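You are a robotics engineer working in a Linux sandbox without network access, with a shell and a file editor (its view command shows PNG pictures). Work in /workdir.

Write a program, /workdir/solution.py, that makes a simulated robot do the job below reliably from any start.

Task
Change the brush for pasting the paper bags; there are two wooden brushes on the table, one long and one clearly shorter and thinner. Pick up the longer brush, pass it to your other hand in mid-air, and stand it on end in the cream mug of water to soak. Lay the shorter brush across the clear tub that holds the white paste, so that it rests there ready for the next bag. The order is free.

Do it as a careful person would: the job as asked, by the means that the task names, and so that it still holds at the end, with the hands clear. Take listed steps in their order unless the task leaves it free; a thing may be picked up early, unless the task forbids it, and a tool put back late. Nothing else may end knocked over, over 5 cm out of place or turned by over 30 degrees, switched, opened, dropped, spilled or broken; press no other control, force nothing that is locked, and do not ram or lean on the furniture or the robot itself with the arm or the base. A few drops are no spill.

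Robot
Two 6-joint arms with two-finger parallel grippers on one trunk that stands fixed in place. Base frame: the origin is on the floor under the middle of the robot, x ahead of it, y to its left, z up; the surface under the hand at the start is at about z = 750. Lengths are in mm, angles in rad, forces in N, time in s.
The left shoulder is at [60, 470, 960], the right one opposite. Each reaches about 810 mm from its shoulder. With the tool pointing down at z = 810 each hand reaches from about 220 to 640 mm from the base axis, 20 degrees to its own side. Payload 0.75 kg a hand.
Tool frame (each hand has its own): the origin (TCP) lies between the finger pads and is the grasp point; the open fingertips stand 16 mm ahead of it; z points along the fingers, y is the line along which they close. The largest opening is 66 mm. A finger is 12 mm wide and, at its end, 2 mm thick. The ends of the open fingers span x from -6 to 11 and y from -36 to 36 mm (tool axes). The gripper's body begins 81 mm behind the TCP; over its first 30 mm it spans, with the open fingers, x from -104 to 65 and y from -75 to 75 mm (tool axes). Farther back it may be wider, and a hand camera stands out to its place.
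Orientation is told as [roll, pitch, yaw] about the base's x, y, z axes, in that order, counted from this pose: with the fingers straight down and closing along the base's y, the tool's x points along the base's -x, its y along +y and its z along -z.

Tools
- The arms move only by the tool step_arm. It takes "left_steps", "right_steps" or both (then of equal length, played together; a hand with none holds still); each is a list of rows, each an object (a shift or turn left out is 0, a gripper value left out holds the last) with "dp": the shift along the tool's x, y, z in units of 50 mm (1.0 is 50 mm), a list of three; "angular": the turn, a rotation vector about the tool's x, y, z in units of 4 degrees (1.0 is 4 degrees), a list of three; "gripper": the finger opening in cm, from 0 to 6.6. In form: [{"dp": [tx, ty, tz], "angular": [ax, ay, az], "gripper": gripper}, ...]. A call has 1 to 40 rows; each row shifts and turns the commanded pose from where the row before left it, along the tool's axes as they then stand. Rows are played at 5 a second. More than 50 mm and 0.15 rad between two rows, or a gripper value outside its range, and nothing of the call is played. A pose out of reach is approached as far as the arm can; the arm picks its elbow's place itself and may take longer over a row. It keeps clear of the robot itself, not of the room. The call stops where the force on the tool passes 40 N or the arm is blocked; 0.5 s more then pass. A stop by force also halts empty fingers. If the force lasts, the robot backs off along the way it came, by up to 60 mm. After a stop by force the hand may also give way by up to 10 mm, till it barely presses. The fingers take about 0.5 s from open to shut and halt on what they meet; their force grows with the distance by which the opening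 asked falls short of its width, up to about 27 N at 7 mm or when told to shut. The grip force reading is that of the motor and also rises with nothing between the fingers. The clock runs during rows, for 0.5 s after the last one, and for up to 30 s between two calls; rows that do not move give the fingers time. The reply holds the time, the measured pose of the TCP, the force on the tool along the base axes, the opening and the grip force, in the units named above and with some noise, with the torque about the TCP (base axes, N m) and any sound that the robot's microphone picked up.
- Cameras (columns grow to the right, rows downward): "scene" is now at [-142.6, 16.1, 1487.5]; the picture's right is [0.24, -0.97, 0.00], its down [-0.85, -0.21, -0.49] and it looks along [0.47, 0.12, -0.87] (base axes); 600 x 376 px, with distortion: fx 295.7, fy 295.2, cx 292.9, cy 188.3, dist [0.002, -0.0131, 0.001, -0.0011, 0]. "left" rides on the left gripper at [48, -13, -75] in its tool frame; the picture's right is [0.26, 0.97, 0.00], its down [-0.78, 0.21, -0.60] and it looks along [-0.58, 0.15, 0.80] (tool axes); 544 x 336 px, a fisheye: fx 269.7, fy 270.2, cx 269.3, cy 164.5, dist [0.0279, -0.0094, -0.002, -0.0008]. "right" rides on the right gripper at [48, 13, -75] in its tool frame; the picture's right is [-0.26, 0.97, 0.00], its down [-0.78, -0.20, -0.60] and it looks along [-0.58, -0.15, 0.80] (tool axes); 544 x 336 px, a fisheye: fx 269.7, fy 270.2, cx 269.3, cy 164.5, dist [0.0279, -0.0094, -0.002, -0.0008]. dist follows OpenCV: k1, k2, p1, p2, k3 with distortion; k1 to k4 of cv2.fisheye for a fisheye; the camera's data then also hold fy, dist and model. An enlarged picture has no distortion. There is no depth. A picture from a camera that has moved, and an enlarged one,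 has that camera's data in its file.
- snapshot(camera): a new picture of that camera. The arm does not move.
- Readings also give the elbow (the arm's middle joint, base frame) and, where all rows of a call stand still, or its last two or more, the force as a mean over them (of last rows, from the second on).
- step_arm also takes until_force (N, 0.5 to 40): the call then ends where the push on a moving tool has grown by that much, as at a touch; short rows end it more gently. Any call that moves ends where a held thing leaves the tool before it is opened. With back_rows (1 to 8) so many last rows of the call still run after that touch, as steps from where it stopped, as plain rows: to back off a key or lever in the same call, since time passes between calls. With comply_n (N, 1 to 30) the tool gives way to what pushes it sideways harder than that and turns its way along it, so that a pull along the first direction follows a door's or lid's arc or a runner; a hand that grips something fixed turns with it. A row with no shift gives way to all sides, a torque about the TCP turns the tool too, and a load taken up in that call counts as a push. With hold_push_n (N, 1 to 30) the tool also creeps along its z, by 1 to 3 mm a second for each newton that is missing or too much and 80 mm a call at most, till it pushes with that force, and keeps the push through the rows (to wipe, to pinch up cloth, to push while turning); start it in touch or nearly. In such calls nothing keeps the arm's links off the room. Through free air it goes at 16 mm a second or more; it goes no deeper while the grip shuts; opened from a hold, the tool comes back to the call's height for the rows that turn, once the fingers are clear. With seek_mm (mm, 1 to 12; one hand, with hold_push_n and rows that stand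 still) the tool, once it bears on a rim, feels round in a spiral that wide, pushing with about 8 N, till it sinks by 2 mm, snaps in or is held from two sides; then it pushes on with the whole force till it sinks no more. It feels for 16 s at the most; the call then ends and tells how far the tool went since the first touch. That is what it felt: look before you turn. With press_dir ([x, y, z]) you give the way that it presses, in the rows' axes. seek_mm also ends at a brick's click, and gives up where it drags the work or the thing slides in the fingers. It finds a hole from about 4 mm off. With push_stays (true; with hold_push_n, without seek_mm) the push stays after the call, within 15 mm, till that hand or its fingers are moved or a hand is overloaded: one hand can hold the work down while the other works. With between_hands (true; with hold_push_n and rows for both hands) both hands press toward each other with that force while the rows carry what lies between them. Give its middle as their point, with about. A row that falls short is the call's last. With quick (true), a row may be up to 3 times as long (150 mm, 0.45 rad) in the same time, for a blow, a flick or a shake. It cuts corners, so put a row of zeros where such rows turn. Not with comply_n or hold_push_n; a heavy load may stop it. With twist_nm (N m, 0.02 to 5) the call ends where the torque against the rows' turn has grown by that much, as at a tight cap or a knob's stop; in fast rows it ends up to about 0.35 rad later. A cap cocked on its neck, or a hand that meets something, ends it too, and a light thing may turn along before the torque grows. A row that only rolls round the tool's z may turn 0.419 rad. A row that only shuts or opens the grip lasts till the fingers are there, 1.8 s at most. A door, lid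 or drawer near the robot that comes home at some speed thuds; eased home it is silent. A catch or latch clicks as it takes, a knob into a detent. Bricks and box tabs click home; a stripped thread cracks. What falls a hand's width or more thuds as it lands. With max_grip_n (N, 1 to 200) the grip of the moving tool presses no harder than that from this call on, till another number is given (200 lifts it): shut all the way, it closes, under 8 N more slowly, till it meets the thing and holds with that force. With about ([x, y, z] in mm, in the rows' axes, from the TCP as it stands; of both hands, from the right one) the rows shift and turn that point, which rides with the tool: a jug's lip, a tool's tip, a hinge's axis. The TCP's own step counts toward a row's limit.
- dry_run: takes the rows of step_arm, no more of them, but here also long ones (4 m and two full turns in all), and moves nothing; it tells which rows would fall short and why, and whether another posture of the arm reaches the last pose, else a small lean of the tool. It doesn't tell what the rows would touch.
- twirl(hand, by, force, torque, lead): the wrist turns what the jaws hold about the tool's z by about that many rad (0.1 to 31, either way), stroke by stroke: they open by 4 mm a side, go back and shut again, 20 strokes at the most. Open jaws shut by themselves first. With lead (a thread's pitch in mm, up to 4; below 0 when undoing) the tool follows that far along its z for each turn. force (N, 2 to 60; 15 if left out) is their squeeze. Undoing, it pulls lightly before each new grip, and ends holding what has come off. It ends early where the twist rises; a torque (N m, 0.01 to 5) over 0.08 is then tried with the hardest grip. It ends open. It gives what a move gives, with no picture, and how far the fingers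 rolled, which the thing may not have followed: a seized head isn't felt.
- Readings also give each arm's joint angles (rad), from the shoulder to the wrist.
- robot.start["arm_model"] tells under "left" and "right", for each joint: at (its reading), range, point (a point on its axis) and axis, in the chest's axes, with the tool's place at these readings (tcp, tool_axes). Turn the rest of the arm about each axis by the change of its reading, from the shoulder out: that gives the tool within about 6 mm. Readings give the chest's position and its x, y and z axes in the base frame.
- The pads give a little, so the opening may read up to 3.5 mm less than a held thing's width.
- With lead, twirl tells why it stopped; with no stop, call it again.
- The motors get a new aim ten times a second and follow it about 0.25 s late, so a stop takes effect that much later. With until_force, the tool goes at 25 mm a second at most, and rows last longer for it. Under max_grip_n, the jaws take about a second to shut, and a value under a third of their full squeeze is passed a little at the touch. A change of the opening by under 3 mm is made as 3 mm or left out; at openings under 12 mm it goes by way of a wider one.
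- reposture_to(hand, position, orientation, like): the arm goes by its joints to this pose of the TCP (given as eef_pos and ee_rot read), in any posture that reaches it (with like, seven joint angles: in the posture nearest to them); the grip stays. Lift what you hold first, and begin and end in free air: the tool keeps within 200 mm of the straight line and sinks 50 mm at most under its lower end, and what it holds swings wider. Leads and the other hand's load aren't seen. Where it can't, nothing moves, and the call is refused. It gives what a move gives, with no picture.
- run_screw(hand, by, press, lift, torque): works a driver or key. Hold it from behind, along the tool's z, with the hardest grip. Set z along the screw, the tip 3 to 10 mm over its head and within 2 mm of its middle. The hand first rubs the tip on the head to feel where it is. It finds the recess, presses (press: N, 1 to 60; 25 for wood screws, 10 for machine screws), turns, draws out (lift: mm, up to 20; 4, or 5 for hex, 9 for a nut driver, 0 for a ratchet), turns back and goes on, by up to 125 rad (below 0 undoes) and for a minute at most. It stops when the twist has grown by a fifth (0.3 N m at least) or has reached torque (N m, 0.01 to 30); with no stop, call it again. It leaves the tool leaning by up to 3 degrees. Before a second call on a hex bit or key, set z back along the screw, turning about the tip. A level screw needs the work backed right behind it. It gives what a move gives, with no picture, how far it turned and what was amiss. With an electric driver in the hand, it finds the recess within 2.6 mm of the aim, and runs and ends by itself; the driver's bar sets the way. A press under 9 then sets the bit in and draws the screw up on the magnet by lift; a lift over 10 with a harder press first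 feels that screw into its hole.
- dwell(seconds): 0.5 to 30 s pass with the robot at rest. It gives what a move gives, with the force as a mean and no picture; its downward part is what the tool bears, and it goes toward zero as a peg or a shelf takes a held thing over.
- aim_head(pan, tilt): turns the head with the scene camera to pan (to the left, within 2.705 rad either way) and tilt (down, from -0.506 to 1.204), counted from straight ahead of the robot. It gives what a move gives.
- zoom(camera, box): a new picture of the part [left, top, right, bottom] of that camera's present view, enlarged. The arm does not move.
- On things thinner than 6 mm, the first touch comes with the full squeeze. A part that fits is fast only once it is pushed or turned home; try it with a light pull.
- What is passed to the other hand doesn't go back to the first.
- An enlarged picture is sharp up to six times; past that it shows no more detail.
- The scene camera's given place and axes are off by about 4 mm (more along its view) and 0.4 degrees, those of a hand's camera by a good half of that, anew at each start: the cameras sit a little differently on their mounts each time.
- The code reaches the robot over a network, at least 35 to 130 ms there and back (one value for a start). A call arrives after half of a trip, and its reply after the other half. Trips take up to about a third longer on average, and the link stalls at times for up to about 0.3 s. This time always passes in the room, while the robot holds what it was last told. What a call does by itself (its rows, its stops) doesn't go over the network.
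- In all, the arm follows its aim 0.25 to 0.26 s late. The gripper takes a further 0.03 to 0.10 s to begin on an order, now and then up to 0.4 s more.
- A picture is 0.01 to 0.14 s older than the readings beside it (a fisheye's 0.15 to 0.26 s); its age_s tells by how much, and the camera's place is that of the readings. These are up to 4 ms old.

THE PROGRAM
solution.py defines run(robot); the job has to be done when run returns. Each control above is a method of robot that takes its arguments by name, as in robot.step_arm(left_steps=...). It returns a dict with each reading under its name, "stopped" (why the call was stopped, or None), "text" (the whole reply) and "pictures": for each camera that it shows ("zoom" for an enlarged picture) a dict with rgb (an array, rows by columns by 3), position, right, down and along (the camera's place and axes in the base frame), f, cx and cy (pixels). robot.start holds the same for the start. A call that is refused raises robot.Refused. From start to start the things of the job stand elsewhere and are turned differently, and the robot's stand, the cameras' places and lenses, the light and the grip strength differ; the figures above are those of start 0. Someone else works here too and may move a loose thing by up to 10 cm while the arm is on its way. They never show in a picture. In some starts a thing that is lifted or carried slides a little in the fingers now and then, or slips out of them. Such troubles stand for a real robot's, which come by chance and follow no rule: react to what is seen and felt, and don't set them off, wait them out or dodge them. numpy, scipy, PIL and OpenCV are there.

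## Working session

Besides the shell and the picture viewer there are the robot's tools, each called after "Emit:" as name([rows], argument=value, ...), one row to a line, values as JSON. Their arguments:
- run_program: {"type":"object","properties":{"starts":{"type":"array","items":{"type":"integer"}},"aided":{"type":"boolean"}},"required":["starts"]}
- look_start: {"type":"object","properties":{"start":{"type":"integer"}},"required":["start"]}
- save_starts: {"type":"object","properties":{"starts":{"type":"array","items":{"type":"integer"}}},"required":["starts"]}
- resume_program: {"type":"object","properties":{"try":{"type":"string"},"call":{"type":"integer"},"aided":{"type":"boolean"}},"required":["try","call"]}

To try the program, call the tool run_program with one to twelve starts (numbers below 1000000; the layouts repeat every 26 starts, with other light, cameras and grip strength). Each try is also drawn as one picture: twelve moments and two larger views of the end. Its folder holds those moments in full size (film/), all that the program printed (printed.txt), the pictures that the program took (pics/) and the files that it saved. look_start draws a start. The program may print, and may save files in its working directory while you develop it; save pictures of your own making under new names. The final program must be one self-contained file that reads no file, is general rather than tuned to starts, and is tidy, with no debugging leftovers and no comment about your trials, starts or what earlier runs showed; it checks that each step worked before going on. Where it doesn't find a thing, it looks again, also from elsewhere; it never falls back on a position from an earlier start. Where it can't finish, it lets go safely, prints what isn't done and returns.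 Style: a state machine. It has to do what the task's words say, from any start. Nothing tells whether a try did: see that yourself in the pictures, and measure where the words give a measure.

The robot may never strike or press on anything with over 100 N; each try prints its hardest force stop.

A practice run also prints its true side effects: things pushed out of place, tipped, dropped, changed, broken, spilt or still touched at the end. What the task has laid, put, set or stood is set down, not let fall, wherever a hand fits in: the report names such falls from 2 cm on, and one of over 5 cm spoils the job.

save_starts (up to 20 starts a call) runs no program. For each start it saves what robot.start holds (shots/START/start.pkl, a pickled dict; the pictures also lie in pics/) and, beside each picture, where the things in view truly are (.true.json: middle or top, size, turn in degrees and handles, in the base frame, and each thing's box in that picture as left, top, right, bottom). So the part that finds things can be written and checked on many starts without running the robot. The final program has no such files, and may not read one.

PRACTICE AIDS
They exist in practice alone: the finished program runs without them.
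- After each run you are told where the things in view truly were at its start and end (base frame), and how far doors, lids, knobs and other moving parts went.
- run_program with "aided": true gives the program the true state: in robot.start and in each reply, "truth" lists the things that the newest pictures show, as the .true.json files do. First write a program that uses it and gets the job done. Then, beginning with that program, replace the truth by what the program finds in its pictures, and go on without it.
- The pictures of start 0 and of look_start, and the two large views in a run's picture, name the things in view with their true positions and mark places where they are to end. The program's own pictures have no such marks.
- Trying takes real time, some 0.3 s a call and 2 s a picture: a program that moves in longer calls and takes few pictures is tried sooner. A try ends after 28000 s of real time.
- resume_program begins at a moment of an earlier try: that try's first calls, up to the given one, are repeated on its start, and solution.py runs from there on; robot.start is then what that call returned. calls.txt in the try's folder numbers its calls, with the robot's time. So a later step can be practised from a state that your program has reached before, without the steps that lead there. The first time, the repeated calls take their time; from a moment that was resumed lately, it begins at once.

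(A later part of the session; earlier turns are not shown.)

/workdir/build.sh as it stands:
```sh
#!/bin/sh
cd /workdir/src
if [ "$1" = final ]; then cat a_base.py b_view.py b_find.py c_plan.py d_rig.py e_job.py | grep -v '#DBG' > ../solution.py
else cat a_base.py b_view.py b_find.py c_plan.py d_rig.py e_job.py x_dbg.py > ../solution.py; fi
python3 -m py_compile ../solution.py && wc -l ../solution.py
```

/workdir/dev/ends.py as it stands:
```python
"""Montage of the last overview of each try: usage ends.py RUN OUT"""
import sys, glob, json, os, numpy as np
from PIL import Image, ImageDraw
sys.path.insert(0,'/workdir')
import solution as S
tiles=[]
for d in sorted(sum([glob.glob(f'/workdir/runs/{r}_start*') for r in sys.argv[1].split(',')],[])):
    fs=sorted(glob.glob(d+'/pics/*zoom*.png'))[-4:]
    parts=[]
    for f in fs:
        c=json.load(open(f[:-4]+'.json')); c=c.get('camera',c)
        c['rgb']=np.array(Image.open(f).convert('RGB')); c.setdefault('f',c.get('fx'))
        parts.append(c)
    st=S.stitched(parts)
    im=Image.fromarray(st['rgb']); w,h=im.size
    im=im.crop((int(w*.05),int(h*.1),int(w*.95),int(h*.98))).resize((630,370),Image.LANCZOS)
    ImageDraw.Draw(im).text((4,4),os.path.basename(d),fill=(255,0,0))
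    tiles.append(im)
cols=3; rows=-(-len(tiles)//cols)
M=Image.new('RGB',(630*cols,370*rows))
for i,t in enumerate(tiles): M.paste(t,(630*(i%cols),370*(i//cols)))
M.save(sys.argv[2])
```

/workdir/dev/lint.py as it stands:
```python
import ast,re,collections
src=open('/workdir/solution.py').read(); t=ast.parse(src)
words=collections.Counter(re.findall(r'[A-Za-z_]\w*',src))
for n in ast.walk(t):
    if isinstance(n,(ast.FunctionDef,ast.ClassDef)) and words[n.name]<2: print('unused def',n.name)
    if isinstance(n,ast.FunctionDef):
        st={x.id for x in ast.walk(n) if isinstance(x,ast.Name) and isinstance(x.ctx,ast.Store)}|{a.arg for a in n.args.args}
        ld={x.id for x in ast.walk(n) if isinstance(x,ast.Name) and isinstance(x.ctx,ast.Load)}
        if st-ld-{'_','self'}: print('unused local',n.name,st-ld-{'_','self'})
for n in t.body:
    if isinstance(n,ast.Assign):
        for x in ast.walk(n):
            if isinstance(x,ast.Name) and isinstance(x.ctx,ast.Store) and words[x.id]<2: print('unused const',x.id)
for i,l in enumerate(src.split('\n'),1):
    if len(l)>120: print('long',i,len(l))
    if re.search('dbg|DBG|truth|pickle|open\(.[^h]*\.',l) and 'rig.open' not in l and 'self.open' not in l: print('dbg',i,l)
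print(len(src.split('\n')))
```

View /workdir/runs/058_start2021/film.png

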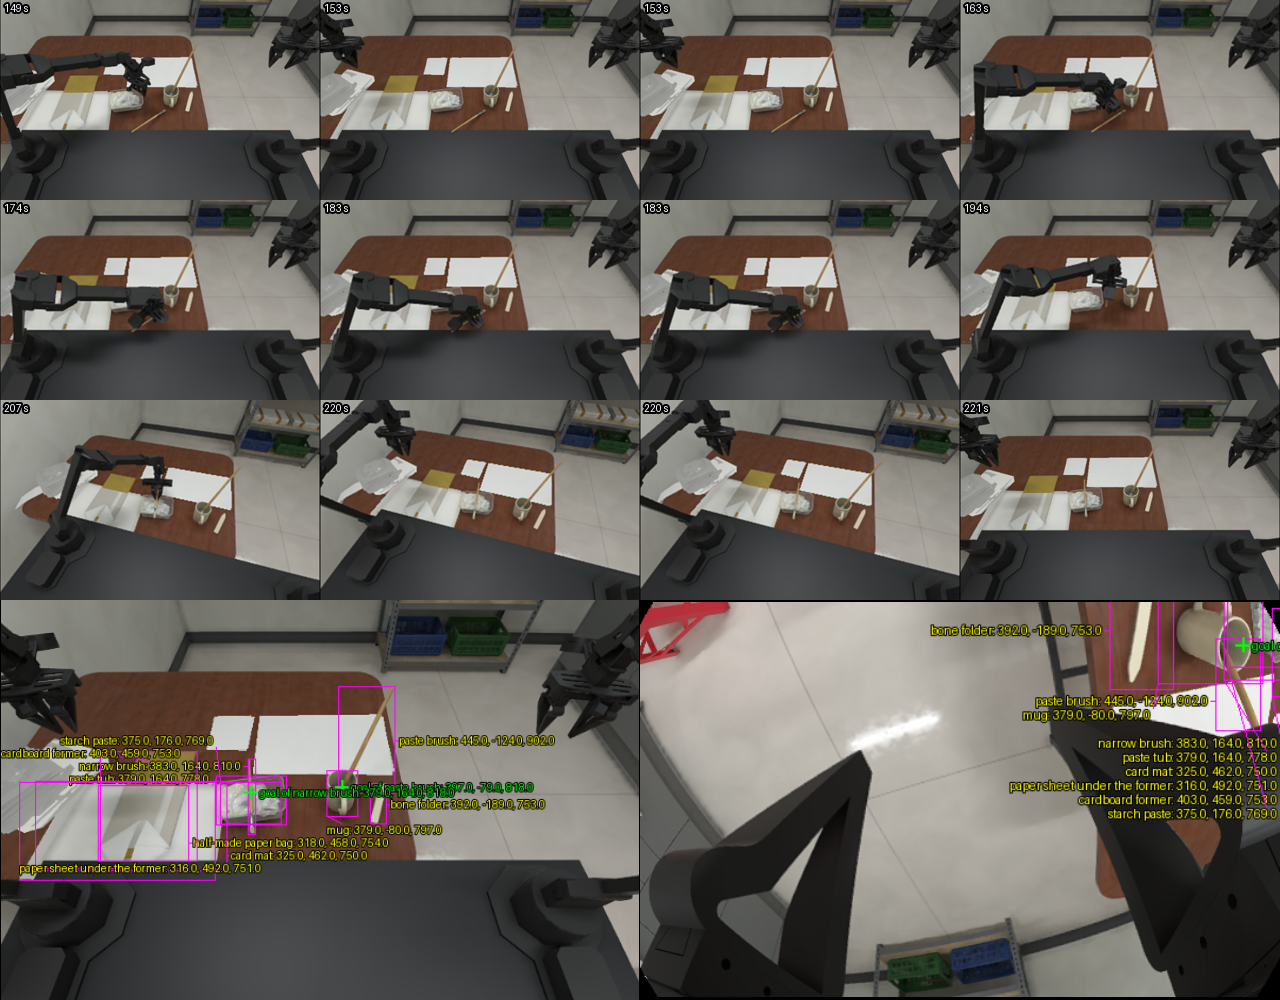

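```bash
cd /workdir && ./build.sh final && python3 dev/lint.py 2>/dev/null; grep -c -i "dbg" solution.py; cp solution.py solution_final_v4.py; md5sum solution.py; diff solution_final_v3.py solution.py; awk 'length>120' solution.py | wc -l
```

```text
1599 ../solution.py
1600
0
bba25324a4ae4d8c217cc4ebc2ac64ed  solution.py
1138a1139,1140
> HEIGHT_DOUBT = 22.0  # a hand's camera errs by less than this in how high a brush lies
> RIM_PLAY = 9.0  # the narrow brush is let go just clear of the rim, so that the arm does not bear on the light tub
1296c1298,1299
<         on_table = along(brush, s)[2] < TABLE + 15
---
>         height = along(brush, s)[2]
>         on_table = height < TABLE + 15
1309a1313,1314
>                 if not rig.held and abs(along(brush, s)[2] - height) > HEIGHT_DOUBT:
>                     return brush, False
1340c1345,1346
<             self.lying[kind] = raised(sloped(seen, s, slope_of(brush)), along(brush, s)[2] - along(seen, s)[2])
---
>             drop = along(brush, s)[2] - along(seen, s)[2]  # a large one means that it rests on something else
>             self.lying[kind] = seen if abs(drop) > HEIGHT_DOUBT else raised(sloped(seen, s, slope_of(brush)), drop)
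1540c1546
<         target = raised(sloped(plan.pose @ grip, held_at(grip), -5 * DEG), 3)  # the far side of the rim is met first
---
>         target = raised(plan.pose @ grip, RIM_PLAY)
1543,1544c1549,1550
<         rig.settle(hand, raised(pose, 25))
<         if not lies_across(self.tub, raised(sloped(self.see_tub(hand), held_at(grip), 0), -25)):
---
>         rig.settle(hand, raised(pose, 20))
>         if not lies_across(self.tub, raised(sloped(self.see_tub(hand), held_at(grip), 0), -20 - RIM_PLAY)):
1546c1552
<         for _ in range(2):  # no fine corrections here: a held brush that bears on the rim stirs the paste
---
>         for _ in range(2):
1548c1554
<             if rig.pose(hand)[2, 3] < pose[2, 3] + 8:
---
>             if rig.pose(hand)[2, 3] < pose[2, 3] + 5:
0
```

Emit:
run_program(starts=[4004,4005,4006,4007,4008,4009,4010,4011,4012])

```text
start 4004: the program ran to its end; ended at 173 s after 95 calls; force stops 0; side effects: none; picture: runs/059_start4004/film.png
truly, at the start (base frame, mm): paste brush middle [414.0, 63.0, 811.0], turned 64.0 degrees; mug middle [391.0, -166.0, 797.0], turned -89.0 degrees; narrow brush middle [264.0, -56.0, 755.0], turned -118.0 degrees; paste tub middle [429.0, 64.0, 778.0], turned -81.0 degrees; starch paste middle [424.0, 77.0, 769.0]; bone folder middle [442.0, -289.0, 753.0], turned -18.0 degrees; half-made paper bag middle [368.0, 358.0, 754.0]; card mat middle [375.0, 362.0, 750.0], its own corners [[238.0, 591.0, 750.0], [226.0, 138.0, 750.0], [509.0, 151.0, 750.0], [525.0, 568.0, 750.0]], 100% lying open; cardboard former middle [453.0, 359.0, 753.0], turned -90.0 degrees; paper sheet under the former middle [366.0, 392.0, 751.0], its own corners [[213.0, 618.0, 750.0], [224.0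, 149.0, 751.0], [519.0, 189.0, 751.0], [508.0, 610.0, 750.0]], 100% lying open
truly, at the end (base frame, mm): paste brush middle [434.0, -99.0, 903.0], turned -134.0 degrees; mug middle [391.0, -166.0, 797.0], turned -89.0 degrees; narrow brush middle [413.0, 58.0, 810.0], turned 9.0 degrees; paste tub middle [429.0, 64.0, 778.0], turned -81.0 degrees; paper sheet under the former middle [366.0, 392.0, 751.0], its own corners [[213.0, 618.0, 750.0], [224.0, 149.0, 751.0], [519.0, 189.0, 751.0], [508.0, 610.0, 750.0]], 100% lying open; half-made paper bag middle [368.0, 358.0, 754.0]; card mat middle [375.0, 362.0, 750.0], its own corners [[238.0, 591.0, 750.0], [226.0, 138.0, 750.0], [509.0, 151.0, 750.0], [525.0, 568.0, 750.0]], 100% lying open; cardboard former middle [453.0, 359.0, 753.0], turned -90.0 degrees; bone folder middle [442.0, -289.0, 753.0], turned -18.0 degrees; paper bag middle [475.0, 711.0, 752.0]; paper bag middle [500.0, 750.0, 782.0]; paper bag middle [478.0, 758.0, 775.0]; paper bag middle [479.0, 753.0, 771.0]; paper bag middle [492.0, 755.0, 778.0]; paper bag middle [478.0, 750.0, 768.0]; paper bag middle [473.0, 749.0, 764.0]
Done.

start 4005: the program ran to its end; ended at 163 s after 101 calls; force stops 0; side effects: none; picture: runs/059_start4005/film.png
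truly, at the start (base frame, mm): paste brush middle [364.0, 63.0, 811.0], turned 64.0 degrees; mug middle [392.0, -180.0, 797.0], turned -157.0 degrees; narrow brush middle [255.0, -31.0, 755.0], turned 99.0 degrees; paste tub middle [379.0, 64.0, 778.0], turned -81.0 degrees; starch paste middle [374.0, 77.0, 769.0]; half-made paper bag middle [318.0, 358.0, 754.0]; card mat middle [325.0, 362.0, 750.0], its own corners [[188.0, 591.0, 750.0], [176.0, 138.0, 750.0], [459.0, 151.0, 750.0], [475.0, 568.0, 750.0]], 100% lying open; cardboard former middle [403.0, 359.0, 753.0], turned -90.0 degrees; paper sheet under the former middle [316.0, 392.0, 751.0], its own corners [[163.0, 618.0, 750.0], [174.0, 149.0, 751.0], [469.0, 189.0, 751.0], [458.0, 610.0, 750.0]], 100% lying open; bone folder middle [392.0, -289.0, 753.0], turned -18.0 degrees
truly, at the end (base frame, mm): paste brush middle [395.0, -236.0, 898.0], turned 80.0 degrees; mug middle [392.0, -180.0, 797.0], turned -157.0 degrees; narrow brush middle [379.0, 66.0, 810.0], turned 9.0 degrees; paste tub middle [379.0, 64.0, 778.0], turned -81.0 degrees; paper sheet under the former middle [316.0, 392.0, 751.0], its own corners [[163.0, 618.0, 750.0], [174.0, 149.0, 751.0], [469.0, 189.0, 751.0], [458.0, 610.0, 750.0]], 100% lying open; half-made paper bag middle [318.0, 358.0, 754.0]; card mat middle [325.0, 362.0, 750.0], its own corners [[188.0, 591.0, 750.0], [176.0, 138.0, 750.0], [459.0, 151.0, 750.0], [475.0, 568.0, 750.0]], 100% lying open; cardboard former middle [403.0, 359.0, 753.0], turned -90.0 degrees; bone folder middle [392.0, -289.0, 753.0], turned -18.0 degrees; paper bag middle [450.0, 750.0, 782.0]; paper bag middle [425.0, 711.0, 752.0]; paper bag middle [442.0, 755.0, 778.0]; paper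 bag middle [428.0, 758.0, 775.0]; paper bag middle [429.0, 753.0, 771.0]; paper bag middle [428.0, 750.0, 768.0]; paper bag middle [522.0, 672.0, 753.0]
Done.

start 4006: the program ran to its end; ended at 157 s after 92 calls; force stops 0; side effects: none; picture: runs/059_start4006/film.png
truly, at the start (base frame, mm): paste brush middle [414.0, 163.0, 811.0], turned 64.0 degrees; mug middle [424.0, -69.0, 797.0], turned 30.0 degrees; narrow brush middle [243.0, 45.0, 755.0], turned -113.0 degrees; paste tub middle [429.0, 163.0, 778.0], turned -81.0 degrees; starch paste middle [424.0, 177.0, 769.0]; half-made paper bag middle [368.0, 458.0, 754.0]; card mat middle [375.0, 462.0, 750.0], its own corners [[238.0, 691.0, 750.0], [226.0, 238.0, 750.0], [509.0, 251.0, 750.0], [525.0, 668.0, 750.0]], 100% lying open; bone folder middle [442.0, -189.0, 753.0], turned -18.0 degrees; cardboard former middle [453.0, 459.0, 753.0], turned -90.0 degrees; paper sheet under the former middle [366.0, 492.0, 751.0], its own corners [[213.0, 718.0, 750.0], [224.0, 249.0, 751.0], [519.0, 289.0, 751.0], [508.0, 710.0, 750.0]], 100% lying open
truly, at the end (base frame, mm): paste brush middle [471.0, -98.0, 901.0], turned 163.0 degrees; mug middle [424.0, -69.0, 797.0], turned 30.0 degrees; narrow brush middle [425.0, 164.0, 810.0], turned 6.0 degrees; paste tub middle [429.0, 164.0, 778.0], turned -81.0 degrees; half-made paper bag middle [368.0, 458.0, 754.0]; paper sheet under the former middle [366.0, 492.0, 751.0], its own corners [[213.0, 718.0, 750.0], [224.0, 249.0, 751.0], [519.0, 289.0, 751.0], [508.0, 710.0, 750.0]], 100% lying open; card mat middle [375.0, 462.0, 750.0], its own corners [[238.0, 691.0, 750.0], [226.0, 238.0, 750.0], [509.0, 251.0, 750.0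], [525.0, 668.0, 750.0]], 100% lying open; cardboard former middle [453.0, 459.0, 753.0], turned -90.0 degrees; starch paste middle [424.0, 177.0, 769.0]; bone folder middle [442.0, -189.0, 753.0], turned -18.0 degrees
Done.

start 4007: the program ran to its end; ended at 153 s after 90 calls; force stops 0; side effects: none; picture: runs/059_start4007/film.png
truly, at the start (base frame, mm): paste brush middle [264.0, 338.0, 811.0], turned 109.0 degrees; mug middle [412.0, 158.0, 797.0], turned -135.0 degrees; narrow brush middle [239.0, 183.0, 755.0], turned 138.0 degrees; paste tub middle [282.0, 349.0, 778.0], turned -35.0 degrees; starch paste middle [273.0, 355.0, 769.0]; cardboard former middle [67.0, 574.0, 753.0], turned -45.0 degrees; card mat middle [9.0, 521.0, 750.0], its own corners [[-249.0, 586.0, 750.0], [63.0, 258.0, 750.0], [253.0, 467.0, 750.0], [-30.0, 773.0, 750.0]], 100% lying open; paper sheet under the former middle [-18.0, 536.0, 751.0], its own corners [[-286.0, 587.0, 750.0], [53.0, 264.0, 751.0], [233.0, 501.0, 751.0], [-72.0, 791.0, 750.0]], 100% lying open; small paper sheet middle [395.0, 639.0, 751.0], its own corners [[292.0, 634.0, 751.0], [379.0, 537.0, 751.0], [498.0, 644.0, 751.0], [411.0, 741.0, 751.0]], 100% lying open; small paper sheet middle [395.0, 642.0, 751.0], its own corners [[293.0, 630.0, 751.0], [386.0, 539.0, 751.0], [498.0, 653.0, 751.0], [405.0, 744.0, 751.0]], 100% lying open; small paper sheet middle [395.0, 644.0, 751.0], its own corners [[293.0, 632.0, 751.0], [386.0, 542.0, 751.0], [497.0, 657.0, 751.0], [404.0, 747.0, 751.0]], 100% lying open; small paper sheet middle [402.0, 641.0, 750.0], its own corners [[299.0, 634.0, 750.0], [388.0, 539.0, 750.0], [505.0, 648.0, 750.0], [416.0, 744.0, 750.0]], 100%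 lying open; small paper sheet middle [398.0, 647.0, 750.0], its own corners [[296.0, 631.0, 750.0], [393.0, 544.0, 750.0], [500.0, 663.0, 750.0], [403.0, 750.0, 750.0]], 100% lying open; spare blank middle [574.0, 393.0, 751.0], its own corners [[331.0, 446.0, 751.0], [631.0, 152.0, 751.0], [817.0, 341.0, 751.0], [517.0, 635.0, 751.0]], 100% lying open; spare blank middle [578.0, 397.0, 751.0], its own corners [[334.0, 447.0, 751.0], [637.0, 156.0, 751.0], [821.0, 346.0, 751.0], [519.0, 638.0, 751.0]], 100% lying open; spare blank middle [576.0, 387.0, 751.0], its own corners [[335.0, 445.0, 751.0], [628.0, 145.0, 751.0], [818.0, 330.0, 751.0], [524.0, 630.0, 751.0]], 100% lying open
truly, at the end (base frame, mm): paste brush middle [436.0, 108.0, 898.0], turned 103.0 degrees; mug middle [412.0, 158.0, 797.0], turned -135.0 degrees; narrow brush middle [281.0, 356.0, 810.0], turned -126.0 degrees; paste tub middle [282.0, 349.0, 778.0], turned -35.0 degrees; starch paste middle [273.0, 355.0, 769.0]; small paper sheet middle [395.0, 639.0, 751.0], its own corners [[292.0, 634.0, 751.0], [379.0, 537.0, 751.0], [498.0, 644.0, 751.0], [411.0, 741.0, 751.0]], 100% lying open; small paper sheet middle [395.0, 642.0, 751.0], its own corners [[293.0, 630.0, 751.0], [386.0, 539.0, 751.0], [498.0, 653.0, 751.0], [405.0, 744.0, 751.0]], 100% lying open; small paper sheet middle [402.0, 641.0, 750.0], its own corners [[299.0, 634.0, 750.0], [388.0, 539.0, 750.0], [505.0, 648.0, 750.0], [416.0, 744.0, 750.0]], 100% lying open; small paper sheet middle [395.0, 644.0, 751.0], its own corners [[293.0, 632.0, 751.0], [386.0, 542.0, 751.0], [497.0, 657.0, 751.0], [404.0, 747.0, 751.0]], 100% lying open; small paper sheet middle [398.0, 647.0, 750.0], its own corners [[296.0, 631.0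, 750.0], [393.0, 544.0, 750.0], [500.0, 663.0, 750.0], [403.0, 750.0, 750.0]], 100% lying open; spare blank middle [574.0, 393.0, 751.0], its own corners [[331.0, 446.0, 751.0], [631.0, 152.0, 751.0], [817.0, 341.0, 751.0], [517.0, 635.0, 751.0]], 100% lying open; spare blank middle [578.0, 397.0, 751.0], its own corners [[334.0, 447.0, 751.0], [637.0, 156.0, 751.0], [821.0, 346.0, 751.0], [519.0, 638.0, 751.0]], 100% lying open; spare blank middle [576.0, 387.0, 751.0], its own corners [[335.0, 445.0, 751.0], [628.0, 145.0, 751.0], [818.0, 330.0, 751.0], [524.0, 630.0, 751.0]], 100% lying open; spare blank middle [579.0, 388.0, 750.0], its own corners [[338.0, 448.0, 750.0], [628.0, 144.0, 750.0], [820.0, 327.0, 751.0], [530.0, 631.0, 750.0]], 100% lying open; spare blank middle [580.0, 386.0, 752.0], its own corners [[339.0, 446.0, 752.0], [630.0, 142.0, 752.0], [821.0, 326.0, 752.0], [530.0, 629.0, 752.0]], 100% lying open; spare blank middle [585.0, 387.0, 750.0], its own corners [[341.0, 436.0, 750.0], [646.0, 147.0, 750.0], [829.0, 339.0, 750.0], [524.0, 628.0, 750.0]], 100% lying open
Done.

start 4008: the program ran to its end; ended at 173 s after 103 calls; force stops 0; side effects: none; picture: runs/059_start4008/film.png
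truly, at the start (base frame, mm): paste brush middle [364.0, 113.0, 811.0], turned 64.0 degrees; mug middle [372.0, -128.0, 797.0], turned 165.0 degrees; narrow brush middle [250.0, -111.0, 755.0], turned 91.0 degrees; paste tub middle [379.0, 114.0, 778.0], turned -81.0 degrees; starch paste middle [374.0, 127.0, 769.0]; bone folder middle [392.0, -239.0, 753.0], turned -18.0 degrees; half-made paper bag middle [318.0, 408.0, 754.0]; card mat middle [325.0, 412.0, 750.0], its own corners [[188.0, 641.0, 750.0], [176.0, 188.0, 750.0], [459.0, 201.0, 750.0], [475.0, 618.0, 750.0]], 100% lying open
truly, at the end (base frame, mm): paste brush middle [445.0, -102.0, 900.0], turned -157.0 degrees; mug middle [372.0, -128.0, 797.0], turned 165.0 degrees; narrow brush middle [363.0, 110.0, 810.0], turned 9.0 degrees; paste tub middle [378.0, 114.0, 778.0], turned -81.0 degrees; paper sheet under the former middle [316.0, 442.0, 751.0], its own corners [[163.0, 668.0, 750.0], [174.0, 199.0, 751.0], [469.0, 239.0, 751.0], [458.0, 660.0, 750.0]], 100% lying open; half-made paper bag middle [318.0, 408.0, 754.0]; card mat middle [325.0, 412.0, 750.0], its own corners [[188.0, 641.0, 750.0], [176.0, 188.0, 750.0], [459.0, 201.0, 750.0], [475.0, 618.0, 750.0]], 100% lying open; cardboard former middle [403.0, 409.0, 753.0], turned -90.0 degrees; bone folder middle [392.0, -239.0, 753.0], turned -18.0 degrees; paper bag middle [425.0, 761.0, 752.0]; paper bag middle [522.0, 722.0, 753.0]; paper bag middle [450.0, 800.0, 782.0]; paper bag middle [442.0, 805.0, 778.0]; paper bag middle [429.0, 803.0, 771.0]; paper bag middle [428.0, 800.0, 768.0]; paper bag middle [428.0, 808.0, 775.0]
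Done.

start 4009: the program ran to its end; ended at 163 s after 95 calls; force stops 0; side effects: none; picture: runs/059_start4009/film.png
truly, at the start (base frame, mm): paste brush middle [464.0, 113.0, 811.0], turned 64.0 degrees; mug middle [461.0, -114.0, 797.0], turned -159.0 degrees; narrow brush middle [288.0, -77.0, 755.0], turned -112.0 degrees; paste tub middle [479.0, 114.0, 778.0], turned -81.0 degrees; bone folder middle [492.0, -239.0, 753.0], turned -18.0 degrees; starch paste middle [474.0, 127.0, 769.0]; half-made paper bag middle [418.0, 408.0, 754.0]; card mat middle [425.0, 412.0, 750.0], its own corners [[288.0, 641.0, 750.0], [276.0, 188.0, 750.0], [559.0, 201.0, 750.0], [575.0, 618.0, 750.0]], 100% lying open; paper sheet under the former middle [416.0, 442.0, 751.0], its own corners [[263.0, 668.0, 750.0], [274.0, 199.0, 751.0], [569.0, 239.0, 751.0], [558.0, 660.0, 750.0]], 100% lying open
truly, at the end (base frame, mm): paste brush middle [537.0, -132.0, 898.0], turned 156.0 degrees; mug middle [461.0, -114.0, 797.0], turned -159.0 degrees; narrow brush middle [465.0, 112.0, 810.0], turned 9.0 degrees; paste tub middle [479.0, 114.0, 778.0], turned -81.0 degrees; paper sheet under the former middle [416.0, 442.0, 751.0], its own corners [[263.0, 668.0, 750.0], [274.0, 199.0, 751.0], [569.0, 239.0, 751.0], [558.0, 660.0, 750.0]], 100% lying open; half-made paper bag middle [418.0, 408.0, 754.0]; card mat middle [425.0, 412.0, 750.0], its own corners [[288.0, 641.0, 750.0], [276.0, 188.0, 750.0], [559.0, 201.0, 750.0], [575.0, 618.0, 750.0]], 100% lying open; cardboard former middle [503.0, 409.0, 753.0], turned -90.0 degrees; bone folder middle [492.0, -239.0, 753.0], turned -18.0 degrees
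Done.

start 4010: the program ran to its end; ended at 143 s after 88 calls; force stops 0; side effects: none; picture: runs/059_start4010/film.png
truly, at the start (base frame, mm): paste brush middle [414.0, 163.0, 811.0], turned 64.0 degrees; mug middle [440.0, -48.0, 797.0], turned -90.0 degrees; narrow brush middle [238.0, 90.0, 755.0], turned -76.0 degrees; paste tub middle [429.0, 163.0, 778.0], turned -81.0 degrees; bone folder middle [442.0, -189.0, 753.0], turned -18.0 degrees; starch paste middle [424.0, 177.0, 769.0]; half-made paper bag middle [368.0, 458.0, 754.0]; card mat middle [375.0, 462.0, 750.0], its own corners [[238.0, 691.0, 750.0], [226.0, 238.0, 750.0], [509.0, 251.0, 750.0], [525.0, 668.0, 750.0]], 100% lying open; spare blank middle [681.0, -34.0, 751.0], its own corners [[551.0, 178.0, 751.0], [546.0, -242.0, 751.0], [811.0, -245.0, 751.0], [816.0, 175.0, 751.0]], 100% lying open; spare blank middle [683.0, -38.0, 752.0], its own corners [[555.0, 175.0, 752.0], [546.0, -245.0, 752.0], [811.0, -250.0, 752.0], [820.0, 170.0, 752.0]], 100% lying open; cardboard former middle [453.0, 459.0, 753.0], turned -90.0 degrees; spare blank middle [683.0, -35.0, 750.0], its own corners [[556.0, 178.0, 750.0], [546.0, -242.0, 750.0], [811.0, -249.0, 751.0], [821.0, 171.0, 750.0]], 100% lying open; spare blank middle [684.0, -28.0, 751.0], its own corners [[549.0, 181.0, 751.0], [554.0, -239.0, 751.0], [819.0, -237.0, 751.0], [814.0, 183.0, 751.0]], 100% lying open; paper sheet under the former middle [366.0, 492.0, 751.0], its own corners [[213.0, 718.0, 750.0], [224.0, 249.0, 751.0], [519.0, 289.0, 751.0], [508.0, 710.0, 750.0]], 100% lying open; spare blank middle [689.0, -28.0, 751.0], its own corners [[553.0, 180.0, 751.0], [560.0, -240.0, 751.0],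 [825.0, -236.0, 751.0], [818.0, 184.0, 751.0]], 100% lying open; spare blank middle [687.0, -40.0, 750.0], its own corners [[550.0, 166.0, 750.0], [560.0, -253.0, 750.0], [825.0, -247.0, 750.0], [814.0, 173.0, 750.0]], 100% lying open
truly, at the end (base frame, mm): paste brush middle [501.0, -48.0, 898.0], turned 165.0 degrees; mug middle [440.0, -48.0, 797.0], turned -90.0 degrees; narrow brush middle [405.0, 162.0, 810.0], turned 10.0 degrees; paste tub middle [429.0, 164.0, 778.0], turned -81.0 degrees; half-made paper bag middle [368.0, 458.0, 754.0]; paper sheet under the former middle [366.0, 492.0, 751.0], its own corners [[213.0, 718.0, 750.0], [224.0, 249.0, 751.0], [519.0, 289.0, 751.0], [508.0, 710.0, 750.0]], 100% lying open; card mat middle [375.0, 462.0, 750.0], its own corners [[238.0, 691.0, 750.0], [226.0, 238.0, 750.0], [509.0, 251.0, 750.0], [525.0, 668.0, 750.0]], 100% lying open; cardboard former middle [453.0, 459.0, 753.0], turned -90.0 degrees; starch paste middle [430.0, 170.0, 770.0]
Done.

start 4011: the program ran to its end; ended at 148 s after 91 calls; force stops 0; side effects: none; picture: runs/059_start4011/film.png
truly, at the start (base frame, mm): paste brush middle [464.0, 13.0, 811.0], turned 64.0 degrees; mug middle [487.0, -227.0, 797.0], turned 168.0 degrees; narrow brush middle [320.0, -26.0, 755.0], turned -63.0 degrees; paste tub middle [479.0, 14.0, 778.0], turned -81.0 degrees; starch paste middle [474.0, 27.0, 769.0]; half-made paper bag middle [418.0, 308.0, 754.0]; card mat middle [425.0, 312.0, 750.0], its own corners [[288.0, 541.0, 750.0], [276.0, 88.0, 750.0], [559.0, 101.0, 750.0], [575.0, 518.0, 750.0]], 100% lying open; bone folder middle [492.0, -339.0, 753.0], turned -18.0 degrees; paper sheet under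 the former middle [416.0, 342.0, 751.0], its own corners [[263.0, 568.0, 750.0], [274.0, 99.0, 751.0], [569.0, 139.0, 751.0], [558.0, 560.0, 750.0]], 100% lying open; cardboard former middle [503.0, 309.0, 753.0], turned -90.0 degrees
truly, at the end (base frame, mm): paste brush middle [538.0, -288.0, 902.0], turned 122.0 degrees; mug middle [487.0, -227.0, 797.0], turned 168.0 degrees; narrow brush middle [467.0, 31.0, 810.0], turned -1.0 degrees; paste tub middle [479.0, 14.0, 778.0], turned -81.0 degrees; paper sheet under the former middle [416.0, 342.0, 751.0], its own corners [[263.0, 568.0, 750.0], [274.0, 99.0, 751.0], [569.0, 139.0, 751.0], [558.0, 560.0, 750.0]], 100% lying open; half-made paper bag middle [418.0, 308.0, 754.0]; card mat middle [425.0, 312.0, 750.0], its own corners [[288.0, 541.0, 750.0], [276.0, 88.0, 750.0], [559.0, 101.0, 750.0], [575.0, 518.0, 750.0]], 100% lying open; bone folder middle [492.0, -339.0, 753.0], turned -18.0 degrees; cardboard former middle [503.0, 309.0, 753.0], turned -90.0 degrees; paper bag middle [525.0, 661.0, 752.0]; paper bag middle [550.0, 700.0, 782.0]; paper bag middle [528.0, 708.0, 775.0]; paper bag middle [529.0, 703.0, 771.0]; paper bag middle [528.0, 700.0, 768.0]; paper bag middle [523.0, 699.0, 764.0]; paper bag middle [542.0, 705.0, 778.0]
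Done.

start 4012: the program ran to its end; ended at 190 s after 113 calls; force stops 0; side effects: none; picture: runs/059_start4012/film.png
truly, at the start (base frame, mm): paste brush middle [414.0, 63.0, 811.0], turned 64.0 degrees; mug middle [388.0, -186.0, 797.0], turned 2.0 degrees; narrow brush middle [239.0, -112.0, 755.0], turned -95.0 degrees; paste tub middle [429.0, 64.0, 778.0], turned -81.0 degrees; starch paste middle [424.0, 77.0, 769.0]; bone folder middle [442.0, -289.0, 753.0], turned -18.0 degrees; half-made paper bag middle [368.0, 358.0, 754.0]; card mat middle [375.0, 362.0, 750.0], its own corners [[238.0, 591.0, 750.0], [226.0, 138.0, 750.0], [509.0, 151.0, 750.0], [525.0, 568.0, 750.0]], 100% lying open; paper sheet under the former middle [366.0, 392.0, 751.0], its own corners [[213.0, 618.0, 750.0], [224.0, 149.0, 751.0], [519.0, 189.0, 751.0], [508.0, 610.0, 750.0]], 100% lying open; cardboard former middle [453.0, 359.0, 753.0], turned -90.0 degrees
truly, at the end (base frame, mm): paste brush middle [415.0, -142.0, 900.0], turned -142.0 degrees; mug middle [388.0, -186.0, 797.0], turned 2.0 degrees; narrow brush middle [393.0, 58.0, 810.0], turned 10.0 degrees; paste tub middle [429.0, 64.0, 778.0], turned -81.0 degrees; paper sheet under the former middle [366.0, 392.0, 751.0], its own corners [[213.0, 618.0, 750.0], [224.0, 149.0, 751.0], [519.0, 189.0, 751.0], [508.0, 610.0, 750.0]], 100% lying open; half-made paper bag middle [368.0, 358.0, 754.0]; card mat middle [375.0, 362.0, 750.0], its own corners [[238.0, 591.0, 750.0], [226.0, 138.0, 750.0], [509.0, 151.0, 750.0], [525.0, 568.0, 750.0]], 100% lying open; cardboard former middle [453.0, 359.0, 753.0], turned -90.0 degrees; bone folder middle [442.0, -289.0, 753.0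], turned -18.0 degrees; paper bag middle [475.0, 711.0, 752.0]; paper bag middle [500.0, 750.0, 782.0]; paper bag middle [478.0, 758.0, 775.0]; paper bag middle [479.0, 753.0, 771.0]; paper bag middle [492.0, 755.0, 778.0]; paper bag middle [478.0, 750.0, 768.0]; paper bag middle [473.0, 749.0, 764.0]
pick_narrow: the left hand missed the narrow brush
Done.
```

```bash
cd /workdir && python3 dev/ends.py 059 dev/ends059.png 2>/dev/null
```

```text
(no output)
```

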